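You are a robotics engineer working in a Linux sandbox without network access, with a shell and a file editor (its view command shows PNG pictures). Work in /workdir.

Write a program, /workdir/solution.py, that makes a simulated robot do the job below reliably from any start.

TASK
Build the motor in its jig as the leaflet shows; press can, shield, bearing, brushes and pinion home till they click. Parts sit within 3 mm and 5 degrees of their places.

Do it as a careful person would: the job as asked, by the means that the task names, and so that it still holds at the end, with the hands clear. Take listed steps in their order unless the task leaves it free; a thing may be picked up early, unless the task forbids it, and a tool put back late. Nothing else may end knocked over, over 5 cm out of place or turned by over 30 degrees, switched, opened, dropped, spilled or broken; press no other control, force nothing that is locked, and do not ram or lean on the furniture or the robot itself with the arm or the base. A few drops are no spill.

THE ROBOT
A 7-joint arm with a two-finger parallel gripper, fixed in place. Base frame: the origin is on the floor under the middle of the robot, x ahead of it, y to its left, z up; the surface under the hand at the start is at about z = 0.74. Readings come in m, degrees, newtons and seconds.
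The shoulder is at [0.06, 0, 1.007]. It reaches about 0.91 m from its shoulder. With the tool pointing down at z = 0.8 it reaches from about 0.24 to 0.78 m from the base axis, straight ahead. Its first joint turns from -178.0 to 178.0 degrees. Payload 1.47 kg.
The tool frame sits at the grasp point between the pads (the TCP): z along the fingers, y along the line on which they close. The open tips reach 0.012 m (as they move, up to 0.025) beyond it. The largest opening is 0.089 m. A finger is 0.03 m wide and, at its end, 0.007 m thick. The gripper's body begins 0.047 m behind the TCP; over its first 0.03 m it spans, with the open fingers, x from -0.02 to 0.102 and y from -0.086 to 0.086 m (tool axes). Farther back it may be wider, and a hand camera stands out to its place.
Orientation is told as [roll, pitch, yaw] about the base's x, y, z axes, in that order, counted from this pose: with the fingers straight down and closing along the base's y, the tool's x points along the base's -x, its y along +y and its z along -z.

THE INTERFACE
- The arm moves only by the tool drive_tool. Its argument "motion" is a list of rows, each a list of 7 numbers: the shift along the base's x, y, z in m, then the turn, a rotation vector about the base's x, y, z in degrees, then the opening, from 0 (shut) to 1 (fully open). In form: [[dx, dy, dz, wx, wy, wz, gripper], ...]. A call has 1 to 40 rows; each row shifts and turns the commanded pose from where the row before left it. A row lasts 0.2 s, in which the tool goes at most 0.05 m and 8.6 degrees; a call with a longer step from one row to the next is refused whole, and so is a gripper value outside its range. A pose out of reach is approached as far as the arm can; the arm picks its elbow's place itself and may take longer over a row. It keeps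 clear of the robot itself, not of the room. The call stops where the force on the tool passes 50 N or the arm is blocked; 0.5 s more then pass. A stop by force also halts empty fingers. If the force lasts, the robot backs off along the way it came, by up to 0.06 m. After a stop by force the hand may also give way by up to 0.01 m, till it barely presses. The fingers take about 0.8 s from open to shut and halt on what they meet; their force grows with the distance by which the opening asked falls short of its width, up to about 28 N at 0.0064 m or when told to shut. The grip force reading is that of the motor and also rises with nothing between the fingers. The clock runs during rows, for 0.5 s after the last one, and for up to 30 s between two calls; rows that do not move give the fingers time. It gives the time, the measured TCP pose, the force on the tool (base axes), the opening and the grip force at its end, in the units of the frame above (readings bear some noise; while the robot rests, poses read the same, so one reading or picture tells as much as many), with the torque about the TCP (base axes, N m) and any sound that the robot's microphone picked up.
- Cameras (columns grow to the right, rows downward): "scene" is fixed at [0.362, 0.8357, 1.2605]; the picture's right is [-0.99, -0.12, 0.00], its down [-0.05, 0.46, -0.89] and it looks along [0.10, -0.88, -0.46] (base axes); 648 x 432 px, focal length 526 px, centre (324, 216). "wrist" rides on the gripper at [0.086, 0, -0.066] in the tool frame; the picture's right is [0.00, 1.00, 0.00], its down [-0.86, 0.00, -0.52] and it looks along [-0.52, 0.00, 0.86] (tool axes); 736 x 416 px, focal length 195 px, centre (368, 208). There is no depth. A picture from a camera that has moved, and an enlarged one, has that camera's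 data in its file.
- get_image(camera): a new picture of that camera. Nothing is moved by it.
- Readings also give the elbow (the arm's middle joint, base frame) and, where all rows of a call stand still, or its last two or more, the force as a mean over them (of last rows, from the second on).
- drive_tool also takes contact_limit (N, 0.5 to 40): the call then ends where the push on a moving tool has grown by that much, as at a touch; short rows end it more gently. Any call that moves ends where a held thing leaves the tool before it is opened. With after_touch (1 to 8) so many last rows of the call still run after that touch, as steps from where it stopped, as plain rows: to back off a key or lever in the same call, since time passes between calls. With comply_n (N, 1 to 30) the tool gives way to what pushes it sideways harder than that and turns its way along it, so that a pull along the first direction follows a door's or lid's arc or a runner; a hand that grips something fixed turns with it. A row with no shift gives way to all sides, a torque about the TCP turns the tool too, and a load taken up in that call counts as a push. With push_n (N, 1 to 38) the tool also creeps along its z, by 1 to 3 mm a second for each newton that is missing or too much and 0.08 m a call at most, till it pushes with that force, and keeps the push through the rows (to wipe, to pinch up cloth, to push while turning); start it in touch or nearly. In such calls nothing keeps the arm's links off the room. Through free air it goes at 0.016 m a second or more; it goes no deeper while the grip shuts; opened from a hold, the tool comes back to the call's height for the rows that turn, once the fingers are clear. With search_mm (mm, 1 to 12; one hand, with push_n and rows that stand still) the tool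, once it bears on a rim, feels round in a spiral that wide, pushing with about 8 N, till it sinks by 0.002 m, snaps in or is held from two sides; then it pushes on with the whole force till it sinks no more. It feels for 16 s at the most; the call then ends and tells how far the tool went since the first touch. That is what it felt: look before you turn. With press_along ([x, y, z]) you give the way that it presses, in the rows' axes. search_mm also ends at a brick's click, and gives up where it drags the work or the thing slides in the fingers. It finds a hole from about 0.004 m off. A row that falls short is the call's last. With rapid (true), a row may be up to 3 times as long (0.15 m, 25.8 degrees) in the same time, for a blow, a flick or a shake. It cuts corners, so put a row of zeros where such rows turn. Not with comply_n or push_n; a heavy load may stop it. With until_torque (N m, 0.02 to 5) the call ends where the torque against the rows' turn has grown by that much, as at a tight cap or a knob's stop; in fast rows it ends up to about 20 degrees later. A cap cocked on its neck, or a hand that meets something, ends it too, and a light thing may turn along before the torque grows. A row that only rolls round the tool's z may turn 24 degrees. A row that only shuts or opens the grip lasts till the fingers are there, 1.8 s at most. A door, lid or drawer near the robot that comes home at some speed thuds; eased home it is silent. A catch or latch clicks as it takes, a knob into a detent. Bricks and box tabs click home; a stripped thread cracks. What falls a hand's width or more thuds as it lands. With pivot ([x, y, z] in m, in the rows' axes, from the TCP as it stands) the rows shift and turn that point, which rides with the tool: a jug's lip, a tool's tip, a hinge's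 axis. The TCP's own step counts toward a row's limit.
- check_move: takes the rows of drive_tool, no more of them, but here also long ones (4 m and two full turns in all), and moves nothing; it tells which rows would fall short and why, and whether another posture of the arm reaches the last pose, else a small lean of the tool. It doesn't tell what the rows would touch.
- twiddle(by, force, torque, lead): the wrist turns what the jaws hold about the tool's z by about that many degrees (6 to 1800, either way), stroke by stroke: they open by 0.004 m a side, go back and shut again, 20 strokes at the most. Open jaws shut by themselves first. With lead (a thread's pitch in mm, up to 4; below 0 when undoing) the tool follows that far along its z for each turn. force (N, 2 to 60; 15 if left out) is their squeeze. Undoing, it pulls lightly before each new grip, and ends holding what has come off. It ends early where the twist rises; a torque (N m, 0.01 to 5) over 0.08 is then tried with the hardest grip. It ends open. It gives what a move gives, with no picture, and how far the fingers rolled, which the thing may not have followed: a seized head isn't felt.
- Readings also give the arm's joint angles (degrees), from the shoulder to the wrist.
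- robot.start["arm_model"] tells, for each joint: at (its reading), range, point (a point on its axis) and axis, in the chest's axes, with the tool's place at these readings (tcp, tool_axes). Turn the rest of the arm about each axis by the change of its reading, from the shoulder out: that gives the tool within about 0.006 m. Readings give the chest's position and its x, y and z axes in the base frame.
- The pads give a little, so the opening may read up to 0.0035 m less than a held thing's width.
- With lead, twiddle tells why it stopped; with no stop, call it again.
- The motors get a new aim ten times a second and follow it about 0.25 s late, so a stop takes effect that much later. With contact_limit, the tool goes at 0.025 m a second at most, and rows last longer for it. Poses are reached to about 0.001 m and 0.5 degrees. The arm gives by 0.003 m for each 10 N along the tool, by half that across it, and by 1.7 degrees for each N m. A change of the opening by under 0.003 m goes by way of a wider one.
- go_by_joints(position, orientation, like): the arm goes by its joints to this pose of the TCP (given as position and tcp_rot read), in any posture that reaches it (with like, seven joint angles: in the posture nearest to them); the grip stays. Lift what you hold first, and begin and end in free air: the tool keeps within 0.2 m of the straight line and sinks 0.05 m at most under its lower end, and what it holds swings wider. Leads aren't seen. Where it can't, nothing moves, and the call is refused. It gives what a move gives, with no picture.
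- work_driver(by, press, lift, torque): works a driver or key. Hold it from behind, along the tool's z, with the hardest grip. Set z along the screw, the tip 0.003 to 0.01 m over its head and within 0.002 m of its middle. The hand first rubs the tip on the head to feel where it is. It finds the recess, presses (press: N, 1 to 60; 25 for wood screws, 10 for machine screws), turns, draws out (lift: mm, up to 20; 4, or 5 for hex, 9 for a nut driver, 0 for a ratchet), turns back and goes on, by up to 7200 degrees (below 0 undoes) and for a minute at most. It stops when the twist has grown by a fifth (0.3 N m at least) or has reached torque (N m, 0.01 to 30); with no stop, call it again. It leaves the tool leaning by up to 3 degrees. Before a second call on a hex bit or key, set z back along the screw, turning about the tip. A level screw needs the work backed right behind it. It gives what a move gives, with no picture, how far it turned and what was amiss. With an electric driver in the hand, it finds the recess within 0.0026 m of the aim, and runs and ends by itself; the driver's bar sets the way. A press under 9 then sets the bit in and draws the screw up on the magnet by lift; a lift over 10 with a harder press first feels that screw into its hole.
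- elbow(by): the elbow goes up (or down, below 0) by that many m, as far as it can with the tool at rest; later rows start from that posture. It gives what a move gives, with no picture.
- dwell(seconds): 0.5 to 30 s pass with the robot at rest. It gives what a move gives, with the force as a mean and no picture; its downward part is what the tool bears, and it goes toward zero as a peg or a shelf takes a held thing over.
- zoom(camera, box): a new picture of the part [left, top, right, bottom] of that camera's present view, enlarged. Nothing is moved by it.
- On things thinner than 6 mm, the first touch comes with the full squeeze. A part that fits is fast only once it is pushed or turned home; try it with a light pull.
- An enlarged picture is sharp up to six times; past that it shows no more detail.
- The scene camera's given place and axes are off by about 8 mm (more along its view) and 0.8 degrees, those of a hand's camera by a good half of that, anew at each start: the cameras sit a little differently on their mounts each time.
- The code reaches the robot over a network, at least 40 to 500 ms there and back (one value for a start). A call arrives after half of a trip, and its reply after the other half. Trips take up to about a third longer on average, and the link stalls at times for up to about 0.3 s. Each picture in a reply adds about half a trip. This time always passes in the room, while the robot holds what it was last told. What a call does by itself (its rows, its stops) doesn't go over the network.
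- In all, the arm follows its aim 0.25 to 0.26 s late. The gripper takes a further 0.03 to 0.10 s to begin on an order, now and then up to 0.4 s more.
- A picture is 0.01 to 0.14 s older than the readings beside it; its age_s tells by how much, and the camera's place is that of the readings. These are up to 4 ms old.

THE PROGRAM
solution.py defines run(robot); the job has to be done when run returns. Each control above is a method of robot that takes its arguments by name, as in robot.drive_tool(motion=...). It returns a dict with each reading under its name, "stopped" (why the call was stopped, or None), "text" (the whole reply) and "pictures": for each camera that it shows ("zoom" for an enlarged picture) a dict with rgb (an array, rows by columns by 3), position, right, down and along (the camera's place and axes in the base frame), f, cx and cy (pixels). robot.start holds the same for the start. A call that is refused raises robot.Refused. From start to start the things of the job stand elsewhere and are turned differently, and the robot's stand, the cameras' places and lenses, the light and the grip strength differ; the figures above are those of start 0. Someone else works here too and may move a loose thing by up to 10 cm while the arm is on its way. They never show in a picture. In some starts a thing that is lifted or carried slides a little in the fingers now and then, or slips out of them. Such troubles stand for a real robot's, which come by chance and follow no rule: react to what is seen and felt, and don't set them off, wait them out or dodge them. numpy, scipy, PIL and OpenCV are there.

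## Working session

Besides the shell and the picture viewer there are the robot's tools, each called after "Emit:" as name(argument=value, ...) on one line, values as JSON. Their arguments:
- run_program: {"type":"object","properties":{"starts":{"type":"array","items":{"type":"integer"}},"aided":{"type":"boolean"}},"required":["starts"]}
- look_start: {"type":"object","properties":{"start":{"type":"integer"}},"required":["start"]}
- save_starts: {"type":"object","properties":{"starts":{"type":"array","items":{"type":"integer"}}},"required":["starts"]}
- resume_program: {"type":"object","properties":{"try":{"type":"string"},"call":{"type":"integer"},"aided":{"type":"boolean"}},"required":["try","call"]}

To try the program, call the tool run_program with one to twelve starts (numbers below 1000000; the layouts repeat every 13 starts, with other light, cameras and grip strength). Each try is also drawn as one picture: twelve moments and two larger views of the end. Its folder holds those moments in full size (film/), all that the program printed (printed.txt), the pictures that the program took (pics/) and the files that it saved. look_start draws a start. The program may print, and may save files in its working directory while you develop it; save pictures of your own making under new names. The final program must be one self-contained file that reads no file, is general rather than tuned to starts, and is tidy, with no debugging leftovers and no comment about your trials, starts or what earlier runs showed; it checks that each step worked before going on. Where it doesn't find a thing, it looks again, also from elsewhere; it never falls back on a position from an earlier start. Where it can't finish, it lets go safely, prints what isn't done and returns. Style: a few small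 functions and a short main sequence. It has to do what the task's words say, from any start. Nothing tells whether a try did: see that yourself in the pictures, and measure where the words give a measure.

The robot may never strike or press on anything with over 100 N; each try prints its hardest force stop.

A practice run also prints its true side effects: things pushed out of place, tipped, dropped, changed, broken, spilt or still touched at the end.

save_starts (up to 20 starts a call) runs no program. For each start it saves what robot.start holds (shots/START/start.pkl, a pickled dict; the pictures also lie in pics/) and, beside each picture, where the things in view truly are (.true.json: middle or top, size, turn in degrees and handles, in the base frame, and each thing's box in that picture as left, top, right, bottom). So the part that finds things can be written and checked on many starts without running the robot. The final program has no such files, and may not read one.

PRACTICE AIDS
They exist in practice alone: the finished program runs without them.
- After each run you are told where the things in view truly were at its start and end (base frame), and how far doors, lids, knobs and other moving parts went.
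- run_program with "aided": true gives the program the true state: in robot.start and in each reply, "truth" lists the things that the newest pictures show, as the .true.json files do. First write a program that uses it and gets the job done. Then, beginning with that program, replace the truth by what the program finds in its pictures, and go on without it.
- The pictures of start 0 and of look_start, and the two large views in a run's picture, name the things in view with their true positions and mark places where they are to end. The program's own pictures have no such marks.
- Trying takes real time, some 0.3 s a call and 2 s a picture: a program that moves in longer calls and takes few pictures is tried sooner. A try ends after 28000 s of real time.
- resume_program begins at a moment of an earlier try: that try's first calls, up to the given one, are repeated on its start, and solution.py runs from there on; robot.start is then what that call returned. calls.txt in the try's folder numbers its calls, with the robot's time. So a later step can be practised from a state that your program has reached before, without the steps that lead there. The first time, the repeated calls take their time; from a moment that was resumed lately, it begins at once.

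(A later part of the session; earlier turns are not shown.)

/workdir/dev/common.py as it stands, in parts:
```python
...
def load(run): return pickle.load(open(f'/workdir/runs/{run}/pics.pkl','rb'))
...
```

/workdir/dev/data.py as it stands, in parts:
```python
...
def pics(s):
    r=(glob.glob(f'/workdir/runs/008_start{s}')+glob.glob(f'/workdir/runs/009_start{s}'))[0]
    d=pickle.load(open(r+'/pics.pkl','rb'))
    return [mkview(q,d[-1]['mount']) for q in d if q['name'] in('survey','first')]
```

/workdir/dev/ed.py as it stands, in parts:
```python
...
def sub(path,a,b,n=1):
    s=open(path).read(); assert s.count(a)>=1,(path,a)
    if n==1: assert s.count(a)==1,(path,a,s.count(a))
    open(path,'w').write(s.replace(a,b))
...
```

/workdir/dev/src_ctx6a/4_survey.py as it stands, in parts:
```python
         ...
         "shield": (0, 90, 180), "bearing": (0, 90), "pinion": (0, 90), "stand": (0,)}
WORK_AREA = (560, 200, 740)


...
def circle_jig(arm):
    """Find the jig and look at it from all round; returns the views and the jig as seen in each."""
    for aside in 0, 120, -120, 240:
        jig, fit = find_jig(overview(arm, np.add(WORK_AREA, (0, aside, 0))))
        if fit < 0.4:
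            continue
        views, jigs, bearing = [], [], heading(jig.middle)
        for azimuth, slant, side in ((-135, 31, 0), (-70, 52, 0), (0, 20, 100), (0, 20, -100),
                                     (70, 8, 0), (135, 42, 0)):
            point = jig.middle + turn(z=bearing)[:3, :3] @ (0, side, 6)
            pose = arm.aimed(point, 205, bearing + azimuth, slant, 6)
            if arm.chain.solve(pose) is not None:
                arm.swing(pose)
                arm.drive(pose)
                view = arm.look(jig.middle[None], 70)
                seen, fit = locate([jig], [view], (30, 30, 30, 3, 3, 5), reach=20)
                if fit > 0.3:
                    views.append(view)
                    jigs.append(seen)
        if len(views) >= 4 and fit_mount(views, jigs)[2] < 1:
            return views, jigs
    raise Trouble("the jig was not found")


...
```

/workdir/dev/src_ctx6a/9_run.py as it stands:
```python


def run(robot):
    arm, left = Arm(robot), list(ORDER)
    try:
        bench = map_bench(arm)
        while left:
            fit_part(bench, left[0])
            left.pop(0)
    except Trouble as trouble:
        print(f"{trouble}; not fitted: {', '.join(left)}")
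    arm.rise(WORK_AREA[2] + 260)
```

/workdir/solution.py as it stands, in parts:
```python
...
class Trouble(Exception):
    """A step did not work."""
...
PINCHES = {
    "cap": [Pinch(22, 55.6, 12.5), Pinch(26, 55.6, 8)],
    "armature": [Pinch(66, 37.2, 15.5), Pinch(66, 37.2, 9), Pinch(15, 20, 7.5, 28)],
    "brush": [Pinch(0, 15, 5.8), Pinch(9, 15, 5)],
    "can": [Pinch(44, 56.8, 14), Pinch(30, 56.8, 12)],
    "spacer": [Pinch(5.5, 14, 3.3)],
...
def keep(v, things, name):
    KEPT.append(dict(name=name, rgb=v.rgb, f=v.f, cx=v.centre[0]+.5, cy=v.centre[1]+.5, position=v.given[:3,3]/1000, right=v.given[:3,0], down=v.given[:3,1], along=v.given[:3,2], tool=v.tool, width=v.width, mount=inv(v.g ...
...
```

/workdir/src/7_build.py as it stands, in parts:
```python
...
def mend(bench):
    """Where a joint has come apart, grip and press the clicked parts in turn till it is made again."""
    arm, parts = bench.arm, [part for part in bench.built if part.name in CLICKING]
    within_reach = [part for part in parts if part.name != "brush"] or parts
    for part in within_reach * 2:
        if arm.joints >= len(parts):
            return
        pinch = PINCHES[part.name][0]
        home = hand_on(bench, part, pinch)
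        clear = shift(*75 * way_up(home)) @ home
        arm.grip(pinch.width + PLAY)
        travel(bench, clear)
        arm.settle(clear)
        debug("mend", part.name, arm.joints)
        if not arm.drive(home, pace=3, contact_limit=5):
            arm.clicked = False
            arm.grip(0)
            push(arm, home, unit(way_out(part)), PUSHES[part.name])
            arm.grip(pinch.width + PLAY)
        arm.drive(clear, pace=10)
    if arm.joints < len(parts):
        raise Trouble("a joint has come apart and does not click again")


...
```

Emit:
run_program(starts=[52,53,54,55,56,57,58,59,60,61,62,63])

```text
start 52: the program ran to its end; ended at 853 s after 458 calls; force stops 0; side effects: none; picture: runs/046_start52/film.png
truly, at the start (base frame, m): brush end cap middle [0.704, 0.183, 0.76], turned 150.0 degrees; wound armature middle [0.467, 0.084, 0.759], turned 46.0 degrees; brass spacer middle [0.382, 0.28, 0.745], turned -165.0 degrees; motor can middle [0.449, 0.202, 0.77], turned 42.0 degrees; front shield middle [0.574, 0.235, 0.749], turned -38.0 degrees; front bearing middle [0.683, -0.131, 0.745], turned 128.0 degrees; brush cartridge middle [0.568, -0.07, 0.747], turned -30.0 degrees; brush cartridge middle [0.491, -0.025, 0.747], turned -23.0 degrees; motor pinion middle [0.642, 0.107, 0.748], turned 71.0 degrees; armature stand middle [0.54, 0.335, 0.756], turned -90.0 degrees
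truly, at the end (base frame, m): brush end cap middle [0.54, 0.1, 0.78], turned 90.0 degrees; wound armature middle [0.54, 0.1, 0.827], turned 149.0 degrees; motor can middle [0.54, 0.1, 0.824], turned -90.0 degrees; front shield middle [0.54, 0.1, 0.859], turned -1.0 degrees; front bearing middle [0.54, 0.1, 0.868], turned -127.0 degrees; brush cartridge middle [0.54, 0.131, 0.783], turned 180.0 degrees; brush cartridge middle [0.54, 0.068, 0.783], turned 0.0 degrees; motor pinion middle [0.54, 0.1, 0.886], turned 121.0 degrees; armature stand middle [0.54, 0.335, 0.756], turned -90.0 degrees; leaflet middle [0.868, 0.114, 0.873], turned -92.0 degrees
a move was stopped in row 8: the held thing left the tool; the commanded pose is now the measured one
a move was stopped in row 22: the held thing left the tool; the commanded pose is now the measured one

start 53: the program ran to its end; ended at 732 s after 391 calls; force stops 0; side effects: none; picture: runs/046_start53/film.png
truly, at the start (base frame, m): brush end cap middle [0.457, 0.281, 0.76], turned -123.0 degrees; wound armature middle [0.662, 0.245, 0.759], turned -165.0 degrees; brass spacer middle [0.506, -0.155, 0.745], turned 3.0 degrees; motor can middle [0.425, 0.067, 0.77], turned 136.0 degrees; front shield middle [0.675, 0.088, 0.749], turned -140.0 degrees; front bearing middle [0.381, 0.174, 0.745], turned -145.0 degrees; brush cartridge middle [0.607, 0.007, 0.747], turned 13.0 degrees; brush cartridge middle [0.586, -0.087, 0.747], turned -2.0 degrees; motor pinion middle [0.547, 0.045, 0.748], turned 100.0 degrees; armature stand middle [0.54, 0.385, 0.756], turned -90.0 degrees
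truly, at the end (base frame, m): brush end cap middle [0.54, 0.15, 0.78], turned -90.0 degrees; wound armature middle [0.54, 0.15, 0.827], turned -45.0 degrees; motor can middle [0.54, 0.15, 0.824], turned -90.0 degrees; front shield middle [0.54, 0.15, 0.859], turned -90.0 degrees; front bearing middle [0.54, 0.15, 0.868], turned -38.0 degrees; brush cartridge middle [0.54, 0.181, 0.783], turned -180.0 degrees; brush cartridge middle [0.54, 0.118, 0.783], turned 0.0 degrees; motor pinion middle [0.54, 0.15, 0.886], turned 153.0 degrees; armature stand middle [0.54, 0.385, 0.756], turned -90.0 degrees; leaflet middle [0.899, 0.017, 0.873], turned -86.0 degrees

start 54: the program ran to its end; ended at 739 s after 439 calls; force stops 0; side effects: none; picture: runs/046_start54/film.png
truly, at the start (base frame, m): brush end cap middle [0.692, -0.01, 0.76], turned -114.0 degrees; wound armature middle [0.487, 0.035, 0.759], turned 6.0 degrees; brass spacer middle [0.532, 0.259, 0.745], turned 142.0 degrees; motor can middle [0.74, 0.126, 0.77], turned -125.0 degrees; front shield middle [0.73, 0.261, 0.749], turned -64.0 degrees; front bearing middle [0.466, -0.069, 0.745], turned 83.0 degrees; brush cartridge middle [0.62, 0.051, 0.747], turned -10.0 degrees; brush cartridge middle [0.616, -0.052, 0.747], turned -23.0 degrees; motor pinion middle [0.605, -0.002, 0.748], turned 84.0 degrees; armature stand middle [0.59, 0.385, 0.756], turned -90.0 degrees
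truly, at the end (base frame, m): brush end cap middle [0.59, 0.15, 0.78], turned -90.0 degrees; wound armature middle [0.59, 0.15, 0.827], turned -153.0 degrees; motor can middle [0.59, 0.15, 0.824], turned -90.0 degrees; front shield middle [0.59, 0.15, 0.859], turned 1.0 degrees; front bearing middle [0.59, 0.15, 0.868], turned -173.0 degrees; brush cartridge middle [0.59, 0.182, 0.783], turned -180.0 degrees; brush cartridge middle [0.59, 0.119, 0.783], turned 0.0 degrees; motor pinion middle [0.59, 0.15, 0.886], turned 122.0 degrees; armature stand middle [0.59, 0.385, 0.756], turned -90.0 degrees; leaflet middle [0.908, 0.128, 0.873], turned -92.0 degrees
the armature is no longer where it was

start 55: the program ran to its end; ended at 784 s after 459 calls; force stops 0; side effects: none; picture: runs/046_start55/film.png
truly, at the start (base frame, m): brush end cap middle [0.548, 0.268, 0.76], turned -108.0 degrees; wound armature middle [0.675, 0.189, 0.759], turned -25.0 degrees; brass spacer middle [0.498, 0.168, 0.745], turned 175.0 degrees; motor can middle [0.738, 0.363, 0.77], turned -126.0 degrees; front shield middle [0.573, -0.111, 0.749], turned -63.0 degrees; front bearing middle [0.709, 0.042, 0.745], turned -167.0 degrees; brush cartridge middle [0.437, 0.063, 0.747], turned -8.0 degrees; brush cartridge middle [0.585, -0.005, 0.747], turned 6.0 degrees; motor pinion middle [0.652, 0.026, 0.748], turned -144.0 degrees; armature stand middle [0.59, 0.385, 0.756], turned -90.0 degrees
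truly, at the end (base frame, m): brush end cap middle [0.59, 0.15, 0.78], turned 90.0 degrees; wound armature middle [0.59, 0.15, 0.827], turned 71.0 degrees; motor can middle [0.59, 0.15, 0.824], turned -90.0 degrees; front shield middle [0.59, 0.15, 0.859], turned -90.0 degrees; front bearing middle [0.59, 0.15, 0.868], turned -62.0 degrees; brush cartridge middle [0.59, 0.118, 0.783], turned 0.0 degrees; brush cartridge middle [0.59, 0.181, 0.783], turned -180.0 degrees; motor pinion middle [0.59, 0.15, 0.886], turned -117.0 degrees; armature stand middle [0.59, 0.385, 0.756], turned -90.0 degrees; leaflet middle [0.889, 0.023, 0.873], turned -101.0 degrees
the cap is no longer where it was
a move was stopped in row 25: the held thing left the tool; the commanded pose is now the measured one
a move was stopped in row 7: the held thing left the tool; the commanded pose is now the measured one

start 56: the program ran to its end; ended at 837 s after 423 calls; force stops 0; side effects: none; picture: runs/046_start56/film.png
truly, at the start (base frame, m): brush end cap middle [0.396, 0.269, 0.76], turned -69.0 degrees; wound armature middle [0.412, 0.14, 0.759], turned -166.0 degrees; brass spacer middle [0.584, 0.2, 0.745], turned -120.0 degrees; motor can middle [0.653, 0.226, 0.77], turned 174.0 degrees; front shield middle [0.524, -0.222, 0.749], turned 114.0 degrees; front bearing middle [0.494, 0.201, 0.745], turned -7.0 degrees; brush cartridge middle [0.627, -0.051, 0.747], turned 14.0 degrees; brush cartridge middle [0.525, -0.072, 0.747], turned -11.0 degrees; motor pinion middle [0.737, 0.081, 0.748], turned 55.0 degrees
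truly, at the end (base frame, m): brush end cap middle [0.54, 0.1, 0.78], turned -90.0 degrees; wound armature middle [0.54, 0.1, 0.827], turned -76.0 degrees; motor can middle [0.54, 0.1, 0.824], turned -90.0 degrees; front shield middle [0.54, 0.1, 0.859], turned 90.0 degrees; front bearing middle [0.54, 0.1, 0.868], turned 39.0 degrees; brush cartridge middle [0.54, 0.069, 0.783], turned 0.0 degrees; brush cartridge middle [0.54, 0.132, 0.783], turned -180.0 degrees; motor pinion middle [0.54, 0.1, 0.886], turned -88.0 degrees; armature stand middle [0.54, 0.335, 0.756], turned -90.0 degrees; leaflet middle [0.869, 0.223, 0.873], turned -89.0 degrees

start 57: the program ran to its end; ended at 769 s after 451 calls; force stops 0; side effects: none; picture: runs/046_start57/film.png
truly, at the start (base frame, m): brush end cap middle [0.393, 0.149, 0.76], turned -163.0 degrees; wound armature middle [0.593, 0.162, 0.778], turned 87.0 degrees; brass spacer middle [0.633, -0.012, 0.745], turned -125.0 degrees; motor can middle [0.765, 0.144, 0.77], turned 72.0 degrees; front shield middle [0.679, -0.162, 0.749], turned 99.0 degrees; front bearing middle [0.502, -0.077, 0.745], turned -31.0 degrees; brush cartridge middle [0.662, 0.037, 0.747], turned 4.0 degrees; brush cartridge middle [0.418, 0.041, 0.747], turned -27.0 degrees; motor pinion middle [0.448, -0.1, 0.748], turned -23.0 degrees; armature stand middle [0.59, 0.385, 0.756], turned -90.0 degrees
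truly, at the end (base frame, m): brush end cap middle [0.59, 0.15, 0.78], turned -90.0 degrees; wound armature middle [0.59, 0.15, 0.827], turned 94.0 degrees; motor can middle [0.59, 0.15, 0.824], turned -90.0 degrees; front shield middle [0.59, 0.15, 0.859], turned -180.0 degrees; front bearing middle [0.59, 0.15, 0.868], turned 78.0 degrees; brush cartridge middle [0.59, 0.118, 0.783], turned 0.0 degrees; brush cartridge middle [0.59, 0.182, 0.783], turned -180.0 degrees; motor pinion middle [0.59, 0.15, 0.886], turned 2.0 degrees; armature stand middle [0.59, 0.385, 0.756], turned -90.0 degrees; leaflet middle [0.968, 0.047, 0.873], turned -90.0 degrees

start 58: the program ran to its end; ended at 901 s after 438 calls; force stops 0; side effects: none; picture: runs/046_start58/film.png
truly, at the start (base frame, m): brush end cap middle [0.649, 0.271, 0.76], turned -86.0 degrees; wound armature middle [0.674, 0.591, 0.759], turned -162.0 degrees; brass spacer middle [0.419, 0.284, 0.745], turned 50.0 degrees; motor can middle [0.596, 0.414, 0.77], turned -122.0 degrees; front shield middle [0.402, 0.104, 0.749], turned -138.0 degrees; front bearing middle [0.438, 0.332, 0.745], turned 103.0 degrees; brush cartridge middle [0.51, 0.19, 0.747], turned -7.0 degrees; brush cartridge middle [0.511, 0.066, 0.747], turned 4.0 degrees; motor pinion middle [0.388, 0.346, 0.748], turned 157.0 degrees
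truly, at the end (base frame, m): brush end cap middle [0.54, 0.3, 0.78], turned 90.0 degrees; wound armature middle [0.54, 0.3, 0.827], turned -108.0 degrees; motor can middle [0.54, 0.3, 0.824], turned -91.0 degrees; front shield middle [0.54, 0.3, 0.859], turned -179.0 degrees; front bearing middle [0.54, 0.3, 0.868], turned -166.0 degrees; brush cartridge middle [0.54, 0.331, 0.783], turned 180.0 degrees; brush cartridge middle [0.54, 0.268, 0.783], turned 0.0 degrees; motor pinion middle [0.54, 0.3, 0.886], turned -152.0 degrees; armature stand middle [0.54, 0.535, 0.756], turned -90.0 degrees; leaflet middle [0.875, 0.2, 0.873], turned -95.0 degrees
the can is not in the fingers
the shield slipped out of the fingers

start 59: the program ran to its end; ended at 693 s after 406 calls; force stops 0; side effects: none; picture: runs/046_start59/film.png
truly, at the start (base frame, m): brush end cap middle [0.443, 0.261, 0.76], turned -125.0 degrees; wound armature middle [0.59, 0.342, 0.759], turned -43.0 degrees; brass spacer middle [0.67, -0.012, 0.745], turned 16.0 degrees; motor can middle [0.735, 0.329, 0.77], turned 138.0 degrees; front shield middle [0.476, 0.152, 0.749], turned 74.0 degrees; front bearing middle [0.734, -0.083, 0.745], turned 144.0 degrees; brush cartridge middle [0.526, 0.061, 0.747], turned 32.0 degrees; brush cartridge middle [0.442, 0.05, 0.747], turned -30.0 degrees; motor pinion middle [0.682, 0.164, 0.748], turned 8.0 degrees
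truly, at the end (base frame, m): brush end cap middle [0.59, 0.2, 0.78], turned -90.0 degrees; wound armature middle [0.59, 0.2, 0.827], turned -15.0 degrees; motor can middle [0.59, 0.2, 0.824], turned -90.0 degrees; front shield middle [0.59, 0.2, 0.859], turned 0.0 degrees; front bearing middle [0.59, 0.2, 0.868], turned -112.0 degrees; brush cartridge middle [0.59, 0.168, 0.783], turned 0.0 degrees; brush cartridge middle [0.59, 0.232, 0.783], turned -180.0 degrees; motor pinion middle [0.59, 0.2, 0.886], turned 62.0 degrees; armature stand middle [0.59, 0.435, 0.756], turned -90.0 degrees; leaflet middle [0.926, 0.159, 0.873], turned -92.0 degrees

start 60: the program ran to its end; ended at 679 s after 397 calls; force stops 0; side effects: none; picture: runs/046_start60/film.png
truly, at the start (base frame, m): brush end cap middle [0.42, 0.236, 0.76], turned 106.0 degrees; wound armature middle [0.328, 0.356, 0.759], turned -49.0 degrees; brass spacer middle [0.647, 0.28, 0.745], turned -53.0 degrees; motor can middle [0.694, 0.141, 0.77], turned -99.0 degrees; front shield middle [0.628, -0.024, 0.749], turned -35.0 degrees; front bearing middle [0.455, 0.107, 0.745], turned -55.0 degrees; brush cartridge middle [0.381, 0.135, 0.747], turned -26.0 degrees; brush cartridge middle [0.554, 0.079, 0.747], turned -16.0 degrees; motor pinion middle [0.575, -0.102, 0.748], turned -170.0 degrees; armature stand middle [0.54, 0.435, 0.756], turned -90.0 degrees
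truly, at the end (base frame, m): brush end cap middle [0.54, 0.2, 0.78], turned 90.0 degrees; wound armature middle [0.54, 0.2, 0.827], turned -20.0 degrees; motor can middle [0.54, 0.2, 0.824], turned -90.0 degrees; front shield middle [0.54, 0.2, 0.859], turned -90.0 degrees; front bearing middle [0.54, 0.2, 0.868], turned 51.0 degrees; brush cartridge middle [0.54, 0.232, 0.783], turned 180.0 degrees; brush cartridge middle [0.54, 0.168, 0.783], turned 0.0 degrees; motor pinion middle [0.54, 0.2, 0.886], turned -118.0 degrees; armature stand middle [0.54, 0.435, 0.756], turned -90.0 degrees; leaflet middle [0.878, 0.07, 0.873], turned -83.0 degrees

start 61: the program ran to its end; ended at 921 s after 442 calls; force stops 0; side effects: none; picture: runs/046_start61/film.png
truly, at the start (base frame, m): brush end cap middle [0.675, 0.322, 0.76], turned 169.0 degrees; wound armature middle [0.799, 0.411, 0.759], turned -81.0 degrees; brass spacer middle [0.579, -0.012, 0.745], turned 7.0 degrees; motor can middle [0.514, 0.263, 0.77], turned -172.0 degrees; front shield middle [0.806, 0.135, 0.749], turned -63.0 degrees; front bearing middle [0.417, 0.168, 0.745], turned -8.0 degrees; brush cartridge middle [0.723, 0.209, 0.747], turned 30.0 degrees; brush cartridge middle [0.498, 0.018, 0.747], turned 34.0 degrees; motor pinion middle [0.549, 0.162, 0.748], turned -26.0 degrees; armature stand middle [0.64, 0.435, 0.756], turned -90.0 degrees
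truly, at the end (base frame, m): brush end cap middle [0.64, 0.2, 0.78], turned 90.0 degrees; wound armature middle [0.64, 0.2, 0.827], turned -1.0 degrees; motor can middle [0.64, 0.2, 0.824], turned -90.0 degrees; front shield middle [0.64, 0.2, 0.859], turned 1.0 degrees; front bearing middle [0.64, 0.2, 0.868], turned 113.0 degrees; brush cartridge middle [0.64, 0.231, 0.783], turned -180.0 degrees; brush cartridge middle [0.64, 0.168, 0.783], turned 0.0 degrees; motor pinion middle [0.64, 0.2, 0.886], turned 120.0 degrees; armature stand middle [0.64, 0.435, 0.756], turned -90.0 degrees; leaflet middle [0.99, 0.255, 0.873], turned -90.0 degrees
a move was stopped in row 18: the held thing left the tool; the commanded pose is now the measured one

start 62: the program ran to its end; ended at 902 s after 454 calls; force stops 0; side effects: none; picture: runs/046_start62/film.png
truly, at the start (base frame, m): brush end cap middle [0.423, 0.375, 0.76], turned -73.0 degrees; wound armature middle [0.66, 0.425, 0.759], turned 153.0 degrees; brass spacer middle [0.621, 0.14, 0.745], turned -177.0 degrees; motor can middle [0.675, 0.287, 0.77], turned -24.0 degrees; front shield middle [0.416, 0.217, 0.749], turned 10.0 degrees; front bearing middle [0.492, -0.003, 0.745], turned -7.0 degrees; brush cartridge middle [0.54, 0.16, 0.747], turned 3.0 degrees; brush cartridge middle [0.518, 0.088, 0.747], turned -8.0 degrees; motor pinion middle [0.678, 0.133, 0.748], turned -140.0 degrees; armature stand middle [0.54, 0.535, 0.756], turned -90.0 degrees
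truly, at the end (base frame, m): brush end cap middle [0.54, 0.3, 0.78], turned -90.0 degrees; wound armature middle [0.54, 0.3, 0.827], turned 86.0 degrees; motor can middle [0.54, 0.3, 0.824], turned -90.0 degrees; front shield middle [0.54, 0.3, 0.859], turned 90.0 degrees; front bearing middle [0.54, 0.3, 0.868], turned 113.0 degrees; brush cartridge middle [0.54, 0.331, 0.783], turned -180.0 degrees; brush cartridge middle [0.54, 0.269, 0.783], turned 0.0 degrees; motor pinion middle [0.54, 0.3, 0.886], turned -62.0 degrees; armature stand middle [0.54, 0.535, 0.756], turned -90.0 degrees; leaflet middle [0.864, 0.36, 0.873], turned -82.0 degrees
the armature is no longer where it was
the armature is no longer where it was

start 63: the program ran to its end; ended at 676 s after 398 calls; force stops 0; side effects: none; picture: runs/046_start63/film.png
truly, at the start (base frame, m): brush end cap middle [0.406, 0.1, 0.76], turned 171.0 degrees; wound armature middle [0.685, 0.473, 0.759], turned -1.0 degrees; brass spacer middle [0.546, 0.447, 0.745], turned -148.0 degrees; motor can middle [0.685, 0.33, 0.77], turned 17.0 degrees; front shield middle [0.623, 0.1, 0.749], turned 81.0 degrees; front bearing middle [0.6, 0.002, 0.745], turned 12.0 degrees; brush cartridge middle [0.402, 0.296, 0.747], turned 45.0 degrees; brush cartridge middle [0.413, 0.182, 0.747], turned -41.0 degrees; motor pinion middle [0.47, 0.232, 0.748], turned 100.0 degrees
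truly, at the end (base frame, m): brush end cap middle [0.54, 0.3, 0.78], turned -90.0 degrees; wound armature middle [0.54, 0.3, 0.827], turned -120.0 degrees; motor can middle [0.54, 0.3, 0.824], turned -90.0 degrees; front shield middle [0.54, 0.3, 0.859], turned 90.0 degrees; front bearing middle [0.54, 0.3, 0.868], turned 133.0 degrees; brush cartridge middle [0.54, 0.268, 0.783], turned 0.0 degrees; brush cartridge middle [0.54, 0.332, 0.783], turned -180.0 degrees; motor pinion middle [0.54, 0.3, 0.886], turned 121.0 degrees; armature stand middle [0.54, 0.535, 0.756], turned -90.0 degrees; leaflet middle [0.858, 0.316, 0.873], turned -97.0 degrees
```

```bash
cd /workdir; python3 dev/summ.py 046
```

```text
046_start52 | cap@48 p0.3 | armature@92 MOVE:armature t15 | armature@108 t40 !!a move was stopped in row 8: the held thing left the tool; the command[463, -145, 874] | armature@126 MOVE:armature | armature@141 t40 *thud !!a move was stopped in row 22: the held thing left the tool; the comman[560, -145, 883] | armature@156 t45 p0.3 | brush@197 *snap p-0.6 | brush@240 *snap p-0.9 | can@282 *snap p0.7 | spacer@317 t15 p0.3 | shield@348 p3.4 T *snap p0.1 | bearing@385 p2.5 T *snap p0.1 | pinion@421 *snap p0.1 END cpu 48

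046_start53 | cap@48 p-0.1 | armature@92 t45 p0.3 | brush@128 *snap p1.0 | brush@171 *snap p-0.7 | can@215 *snap p0.4 | spacer@250 t15 p-0.4 | shield@280 p3.6 T *snap p0.1 | bearing@317 p4.4 T *snap p-0.1 | pinion@355 *snap p-0.0 END cpu 29

046_start54 | cap@50 p-0.3 | armature@100 !!the armature is no longer where it was [487, 30, 826] | armature@109 t45 p-0.1 | brush@155 *snap p0.3 | brush@207 *snap p-0.2 | can@259 *snap p-0.2 | spacer@287 t15 p-0.7 | shield@319 t15 p3.1 T *snap p0.1 | bearing@361 p4.4 T *snap p-0.1 | pinion@400 *snap p0.3 END cpu 34

046_start55 | cap@50 !!the cap is no longer where it was [548, 267, 829] | cap@59 slid[-0.1, -0.3, -2.1, 0.2, 0.6, -0.1] p-1.6 | armature@118 MOVE:armature | armature@133 t40 !!a move was stopped in row 25: the held thing left the tool; the comman[581, 176, 899] | armature@152 MOVE:armature | armature@171 t40 p0.5 | brush@201 slid[0.1, -0.1, -2.7, -0.8, -0.1, 0.1] *snap p0.4 | brush@246 *snap p0.8 | can@284 t15 *snap p-0.2 | spacer@315 t15 p-0.1 | shield@341 p4.0 T *snap p-0.1 | bearing@378 p3.5 T *snap p-0.3 | pinion@413 !!a move was stopped in row 7: the held thing left the tool; the command[636, 70, 881] | pinion@426 *snap p0.3 END cpu 52

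046_start56 | cap@49 p0.6 | armature@94 t45 p0.1 | brush@137 *snap p0.9 | brush@177 *snap p-0.5 | can@224 p0.2 T *snap p0.1 | spacer@279 t15 p-0.4 | shield@312 p2.2 T *snap p-0.2 | bearing@355 p4.4 T *snap p-0.1 | pinion@394 *snap p0.2 END cpu 29

046_start57 | cap@59 MOVE:armature | cap@76 p-0.0 | armature@122 MOVE:armature | armature@140 t40 p0.3 | brush@181 *snap p-0.1 | brush@230 *snap p-0.4 | can@276 t15 *snap p-0.0 | spacer@309 t15 p-0.2 | shield@339 p3.2 T *snap p0.1 | bearing@378 p4.3 T *snap p0.0 | pinion@417 *snap p-0.3 END cpu 65

046_start58 | cap@48 p0.0 | armature@95 MOVE:armature t31 | armature@115 t45 slid[-3.4, 1.8, 0.5, -0.9, -1.4, -0.0] p-0.7 | brush@155 *snap p0.1 | brush@194 *snap p1.2 | can@238 !!the can is not in the fingers [596, 413, 791] | can@252 *snap p0.0 | spacer@289 t15 p0.3 | shield@325 *snap+pop p18.4 !!the shield slipped out of the fingers [539, 299, 896] | shield@348 seat?0.82 T p57.9 MEND:can *snap p0.2 | bearing@368 p2.0 T *snap p-0.1 | pinion@402 *snap p0.7 END cpu 43

046_start59 | cap@48 p0.4 | armature@96 t45 p0.2 | brush@140 *snap p0.8 | brush@181 *snap p0.7 | can@226 t15 *snap p0.3 | spacer@259 t15 p-0.5 | shield@294 p3.9 T *snap p-0.0 | bearing@340 p2.7 T *snap p-0.4 | pinion@379 *snap p1.1 END cpu 30

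046_start60 | cap@50 p-0.5 | armature@88 MOVE:armature | armature@107 t45 p-0.2 | brush@138 *snap p-0.4 | brush@181 *snap p0.1 | can@224 *snap p-0.4 | spacer@258 t15 p-0.5 | shield@287 p4.0 T *snap p-0.0 | bearing@327 p3.9 T *snap p0.1 | pinion@361 *snap p-0.2 END cpu 36

046_start61 | cap@50 p0.2 | armature@88 t45 p0.1 | brush@122 *snap p0.5 | brush@162 *snap p-0.0 | can@204 *snap p0.5 | spacer@241 t15 p-0.0 | shield@274 t15 p3.6 T *snap p0.1 | bearing@314 *thud !!a move was stopped in row 18: the held thing left the tool; the comman[564, 196, 916] | bearing@330 MOVE:bearing | bearing@348 MOVE:bearing t58 | bearing@370 p3.6 T *snap p-0.2 | pinion@407 *snap p0.9 END cpu 52

046_start62 | cap@49 p0.2 | armature@97 MOVE:armature !!the armature is no longer where it was [660, 422, 825] | armature@106 MOVE:armature | armature@124 !!the armature is no longer where it was [369, 404, 834] | armature@132 t40 p-0.2 | brush@169 *snap p0.8 | brush@212 *snap p-0.1 | can@257 *snap p-0.3 | spacer@293 t15 p0.1 | shield@335 p3.5 T *snap p-0.2 | bearing@381 p4.2 T *snap p-0.3 | pinion@422 *snap p-0.1 END cpu 46

046_start63 | cap@49 p0.5 | armature@91 t40 p0.2 | brush@133 *snap p0.3 | brush@172 *snap p0.0 | can@215 *snap p0.1 | spacer@249 t15 p-0.4 | shield@280 p4.3 T *snap p-0.0 | bearing@326 p4.4 T *snap p-0.1 | pinion@363 *snap p0.1 END cpu 35
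```

```bash
cd /workdir; awk '/STATE can 238/{f=1} /STATE spacer/{f=0} f' runs/046_start58/log.txt | grep -v "   step\|  tilts" | cut -c1-140 | head -20; echo; awk '/STATE armature 97/{f=1} /STATE brush/{f=0} f' runs/046_start62/log.txt | grep -v "   step\|  tilts" | cut -c1-140 | head -30; grep -n "^24[5-9] \|^25[0-1] " runs/046_start58/texts.txt | cut -c1-420
```

```text
STATE can 238 t 461.9 cpu 28
confirm can 0.76 [ 0.57 -0.16 -0.05 -0.01 -0.01 -0.12]
study can 170 179 22.3
confirm can 0.78 [ 0.04 -0.04 -0.03 -0.02 -0.03  1.19]
confirm can 0.75 [-0.56 -0.21  0.1   0.02  0.02 -0.1 ]
grip can 0.0 tilt 0 [-0.44  0.02 -0.47 -0.02 -0.12  0.11]
TROUBLE the can is not in the fingers [596.  413.3 791.2]
STATE can 252 t 501.1 cpu 31
  id can 0 0.72 None 0.6 78
  id shield 0 0.34 None 0.0 78
  id pinion 0 0.13 None 0.0 78
confirm can 0.74 [ 0.62  0.06 -0.04 -0.02  0.01 -0.29]
study can 173 180 23.6
confirm can 0.77 [-0.01 -0.05 -0.01 -0.02 -0.02  0.35]
confirm can 0.75 [-0.81 -0.06 -0.05  0.    0.02 -0.05]
grip can 56.8 tilt 0 [-0.82 -0.14  0.16  0.19 -0.63  0.14]
sight can 0.67 [ 0.01 -0.36 -0.21 -0.15  0.1   0.04] 0.67 [-0.08 -0.42 -0.26 -0.2   0.09  0.05]
hover [ 0.54 -0.53 -0.27  0.2   0.08 -0.27]
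   [286] HEARD snap
push 8 False [-0.26 -0.13  0.03  0.07 -0.11 -0.27] [1.12 1.81 2.81]

STATE armature 97 t 169.8 cpu 17
move aside armature [419.29 435.3  758.47] 90 90
confirm armature 0.0 [ 5.76  5.94  0.    0.   -0.    0.28]
TROUBLE the armature is no longer where it was [660.5 422.1 824.8]
STATE armature 106 t 190.9 cpu 24
  id armature 90 0.5 brass 0.5 129
  id shield 0 0.14 None 0.0 129
move aside armature [321.5  351.31 758.5 ] 90 90
confirm armature 0.55 [-0.45 -0.13 -0.08  0.   -0.01  0.01]
grip armature 36.9 tilt 0 [-0.12 -0.04 -0.39  0.12 -0.37  0.3 ]
   [122] STOP stopped in row 15: the force on the tool changed by as much as was asked; the commanded pose now lies on the row's line, as fa
STATE armature 124 t 236.9 cpu 33
confirm armature 0.6 [-3.55  2.75 -0.07  0.01 -0.01  0.03]
TROUBLE the armature is no longer where it was [369.  404.2 833.7]
STATE armature 132 t 250.2 cpu 34
confirm armature 0.57 [ 0.28  0.29 -0.04  0.   -0.    0.02]
grip armature 36.4 tilt 40 [ 0.2   0.47  0.33  0.    0.3  -0.03]
sight armature 0.43 [-0.05 -0.59  0.58 -0.22  0.18  0.01] 0.43 [-0.12 -0.66  0.6  -0.27  0.23  0.01]
hover [-0.53 -0.39 -0.08  0.02 -0.29  0.04]
push 6 False [-1.73 -0.69 -0.18  0.17 -0.54  0.04] [-1.18 -0.44  6.18]
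245:245 drive_tool "clock: 481.9\nposition: [0.5619, 0.4195, 0.8896]\ntcp_rot: [-0.1, -25.7, -10.2]\nwrist_force: [-0.4, 0.0, 0.4]\nmean force: [-0.03, -0.08, 0.08]\nft_torque: [0.02, -0.04, -0.01]\nwidth: 0.0693\ngrasp_force: 0.0\njoint angles: [30.3, 32.0, 18.8, 92.7, -42.4, 49.3, -98.3]\nelbow: [0.2232, 0.1135, 1.2278]\njoints allow a turn about the tool's z of: [330.0, -80.0]\nchest position: [-0.0, 0.0001, 1.007
246:246 drive_tool "clock: 489.0\nposition: [0.5969, 0.4137, 0.8694]\ntcp_rot: [0.0, 0.0, 178.1]\nwrist_force: [-0.2, -0.7, 0.0]\nmean force: [0.09, -0.2, -0.12]\nft_torque: [0.04, 0.04, 0.0]\nwidth: 0.0693\ngrasp_force: 0.0\njoint angles: [37.6, 48.3, 0.1, 61.9, -0.1, 69.7, 39.5]\nelbow: [0.2591, 0.1568, 1.1604]\njoints allow a turn about the tool's z of: [150.0, -230.0]\nchest position: [-0.0, 0.0001, 1.007]\nchest
247:247 zoom '3.71 times; it has an f, cx and cy of its own'
248:248 drive_tool "clock: 494.3\nposition: [0.5979, 0.4127, 0.7915]\ntcp_rot: [0.0, 0.0, 178.2]\nwrist_force: [0.0, 0.0, -0.3]\nmean force: [-0.22, -0.07, 0.07]\nft_torque: [0.0, -0.02, -0.03]\nwidth: 0.0693\ngrasp_force: 0.0\njoint angles: [37.4, 53.2, 0.2, 66.5, -0.2, 60.3, 39.5]\nelbow: [0.2708, 0.1641, 1.1392]\njoints allow a turn about the tool's z of: [150.0, -230.0]\nchest position: [-0.0, 0.0001, 1.007]\nche
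249:249 drive_tool "clock: 495.8\nposition: [0.5972, 0.4134, 0.7917]\ntcp_rot: [0.0, 0.0, 178.2]\nwrist_force: [-1.0, -0.1, 0.0]\nmean force: [0.03, -0.31, 0.08]\nft_torque: [0.04, 0.01, -0.01]\nwidth: 0.0693\ngrasp_force: 0.1\njoint angles: [37.5, 53.1, 0.2, 66.6, -0.2, 60.3, 39.5]\nelbow: [0.2711, 0.1654, 1.1421]\njoints allow a turn about the tool's z of: [150.0, -230.0]\nchest position: [-0.0, 0.0001, 1.007]\nche
250:250 drive_tool "clock: 497.3\nposition: [0.5959, 0.4133, 0.7917]\ntcp_rot: [0.0, 0.0, 178.2]\nwrist_force: [-0.3, 0.2, -0.6]\nmean force: [0.09, 0.18, -0.31]\nft_torque: [0.02, 0.01, 0.03]\nwidth: 0.0693\ngrasp_force: 0.1\njoint angles: [37.5, 52.8, 0.2, 67.2, -0.2, 60.0, 39.6]\nelbow: [0.2679, 0.1622, 1.1437]\njoints allow a turn about the tool's z of: [150.0, -230.0]\nchest position: [-0.0, 0.0001, 1.007]\nches
251:251 drive_tool "clock: 499.2\nposition: [0.596, 0.4133, 0.7912]\ntcp_rot: [0.0, 0.1, 178.2]\nwrist_force: [0.0, 0.7, 0.6]\nmean force: [-0.04, 0.04, -0.17]\nft_torque: [-0.03, -0.03, -0.01]\nwidth: 0.0\ngrasp_force: 21.9\njoint angles: [37.5, 52.8, 0.2, 67.2, -0.2, 59.9, 39.6]\nelbow: [0.2679, 0.1622, 1.1437]\njoints allow a turn about the tool's z of: [150.0, -230.0]\nchest position: [-0.0, 0.0001, 1.007]\nchest
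```

```bash
cd /workdir; python3 - <<'E'
import pickle, numpy as np, cv2
ims=[]
for s in (52,53,55,56,57,58,59,60,61,62,63,54):
    K=pickle.load(open(f'runs/046_start{s}/pics.pkl','rb'))
    k=[k for k in K if k['name']=='confirm' and k['things'][0][0]=='cap'][0]
    im=cv2.resize(k['rgb'],(420,238))[::-1,::-1][:,60:360].copy()
    P=k['things'][0][1]; eye=k['position']*1000-P[:3,3]
    import re
    az=np.degrees(np.arctan2(eye[1],eye[0]))
    cv2.putText(im,f"{s} az{az:.0f}",(2,14),0,.5,(255,255,0),1); ims.append(im)
cv2.imwrite('/tmp/m.png',np.vstack([np.hstack(ims[i:i+4]) for i in range(0,len(ims),4)])[...,::-1])
E
```

```text
(no output)
```

View /tmp/m.png

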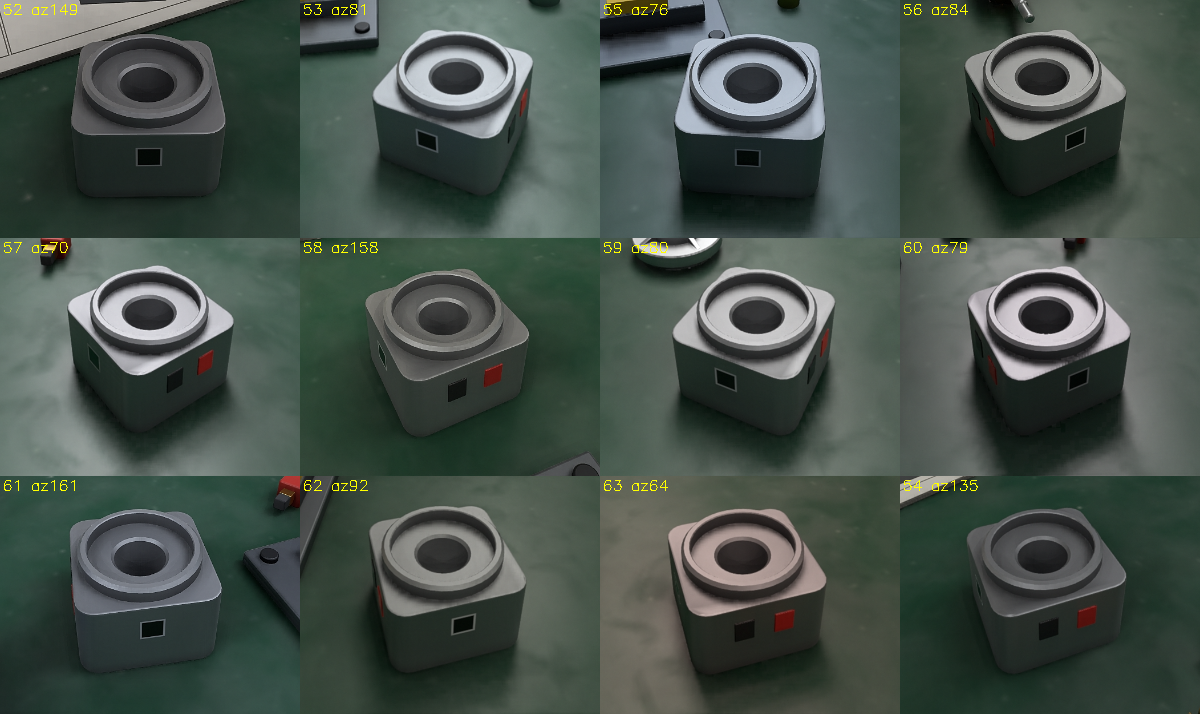

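```bash
cd /workdir; python3 - <<'E'
exec(open('dev/ed.py').read())
p='src/7_build.py'
sub(p,'''            return
        pinch = PINCHES[part.name][0]
''','''            return
        print(f"a joint has come apart; pressing the {part.name} again")
        pinch = PINCHES[part.name][0]
''')
sub(p,'raise Trouble("a joint has come apart and does not click again")','raise Trouble("the joint does not click again")')
sub('src/9_run.py','not fitted:','not done:')
p='src/4_survey.py'
sub(p,'WORK_AREA = (560, 200, 740)\n','# Where the search for the jig begins.\nWORK_AREA = (560, 200, 740)\n')
sub(p,'for aside in 0, 120, -120, 240:','for aside in 0, 120, -120, 240, -240, -400:')
E
cat > final.sh <<'E'
#!/bin/sh
# the finished program: the sources without their logging lines
cd /workdir; cat src/[1-9]_*.py | grep -v '^ *\(debug\|keep\)(' > solution.py
E
chmod +x final.sh; ./final.sh; wc -l solution.py; awk 'length>110{print FILENAME": "FNR": "length}' solution.py; python3 - <<'E'
import ast, builtins, re
src=open('/workdir/solution.py').read(); tree=ast.parse(src)
print('debug' in src, 'keep(' in src)
names=[n.id for n in ast.walk(tree) if isinstance(n,ast.Name) and isinstance(n.ctx,ast.Load)]+[n.attr for n in ast.walk(tree) if isinstance(n,ast.Attribute) and isinstance(n.ctx,ast.Load)]
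defs=set()
for n in ast.walk(tree):
    if isinstance(n,(ast.FunctionDef,ast.ClassDef)): defs.add(n.name)
    if isinstance(n,ast.Name) and isinstance(n.ctx,ast.Store): defs.add(n.id)
    if isinstance(n,ast.Attribute) and isinstance(n.ctx,ast.Store): defs.add(n.attr)
    if isinstance(n,ast.arg): defs.add(n.arg)
    if isinstance(n,ast.alias): defs.add(n.asname or n.name)
    if isinstance(n,ast.ExceptHandler): defs.add(n.name)
print('never used',sorted(d for d in defs if d not in names))
print('undefined',{n.id for n in ast.walk(tree) if isinstance(n,ast.Name) and n.id not in defs and not hasattr(builtins,n.id)})
for f in ast.walk(tree):
    if isinstance(f,ast.FunctionDef):
        st={n.id for n in ast.walk(f) if isinstance(n,ast.Name) and isinstance(n.ctx,ast.Store)}|{a.arg for a in ast.walk(f) if isinstance(a,ast.arg)}
        ld={n.id for n in ast.walk(f) if isinstance(n,ast.Name) and isinstance(n.ctx,ast.Load)}
        if st-ld-{'_'}: print(f.name,'unused',st-ld)
        if f.end_lineno-f.lineno>24: print(f.name,'long',f.end_lineno-f.lineno+1)
print(re.findall(r'\n\n\n\n|[^\n]\n\n(?:def|class) \w+',src))
E
```

```text
1486 solution.py
solution.py: 829: 114
solution.py: 831: 111
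solution.py: 1012: 111
solution.py: 1018: 111
False False
never used ['_', '__init__', 'run']
undefined set()
plan_aside unused {'hold'}
plan_fitting unused {'hold'}
['s\n\ndef arc', 'g\n\ndef travel']
```

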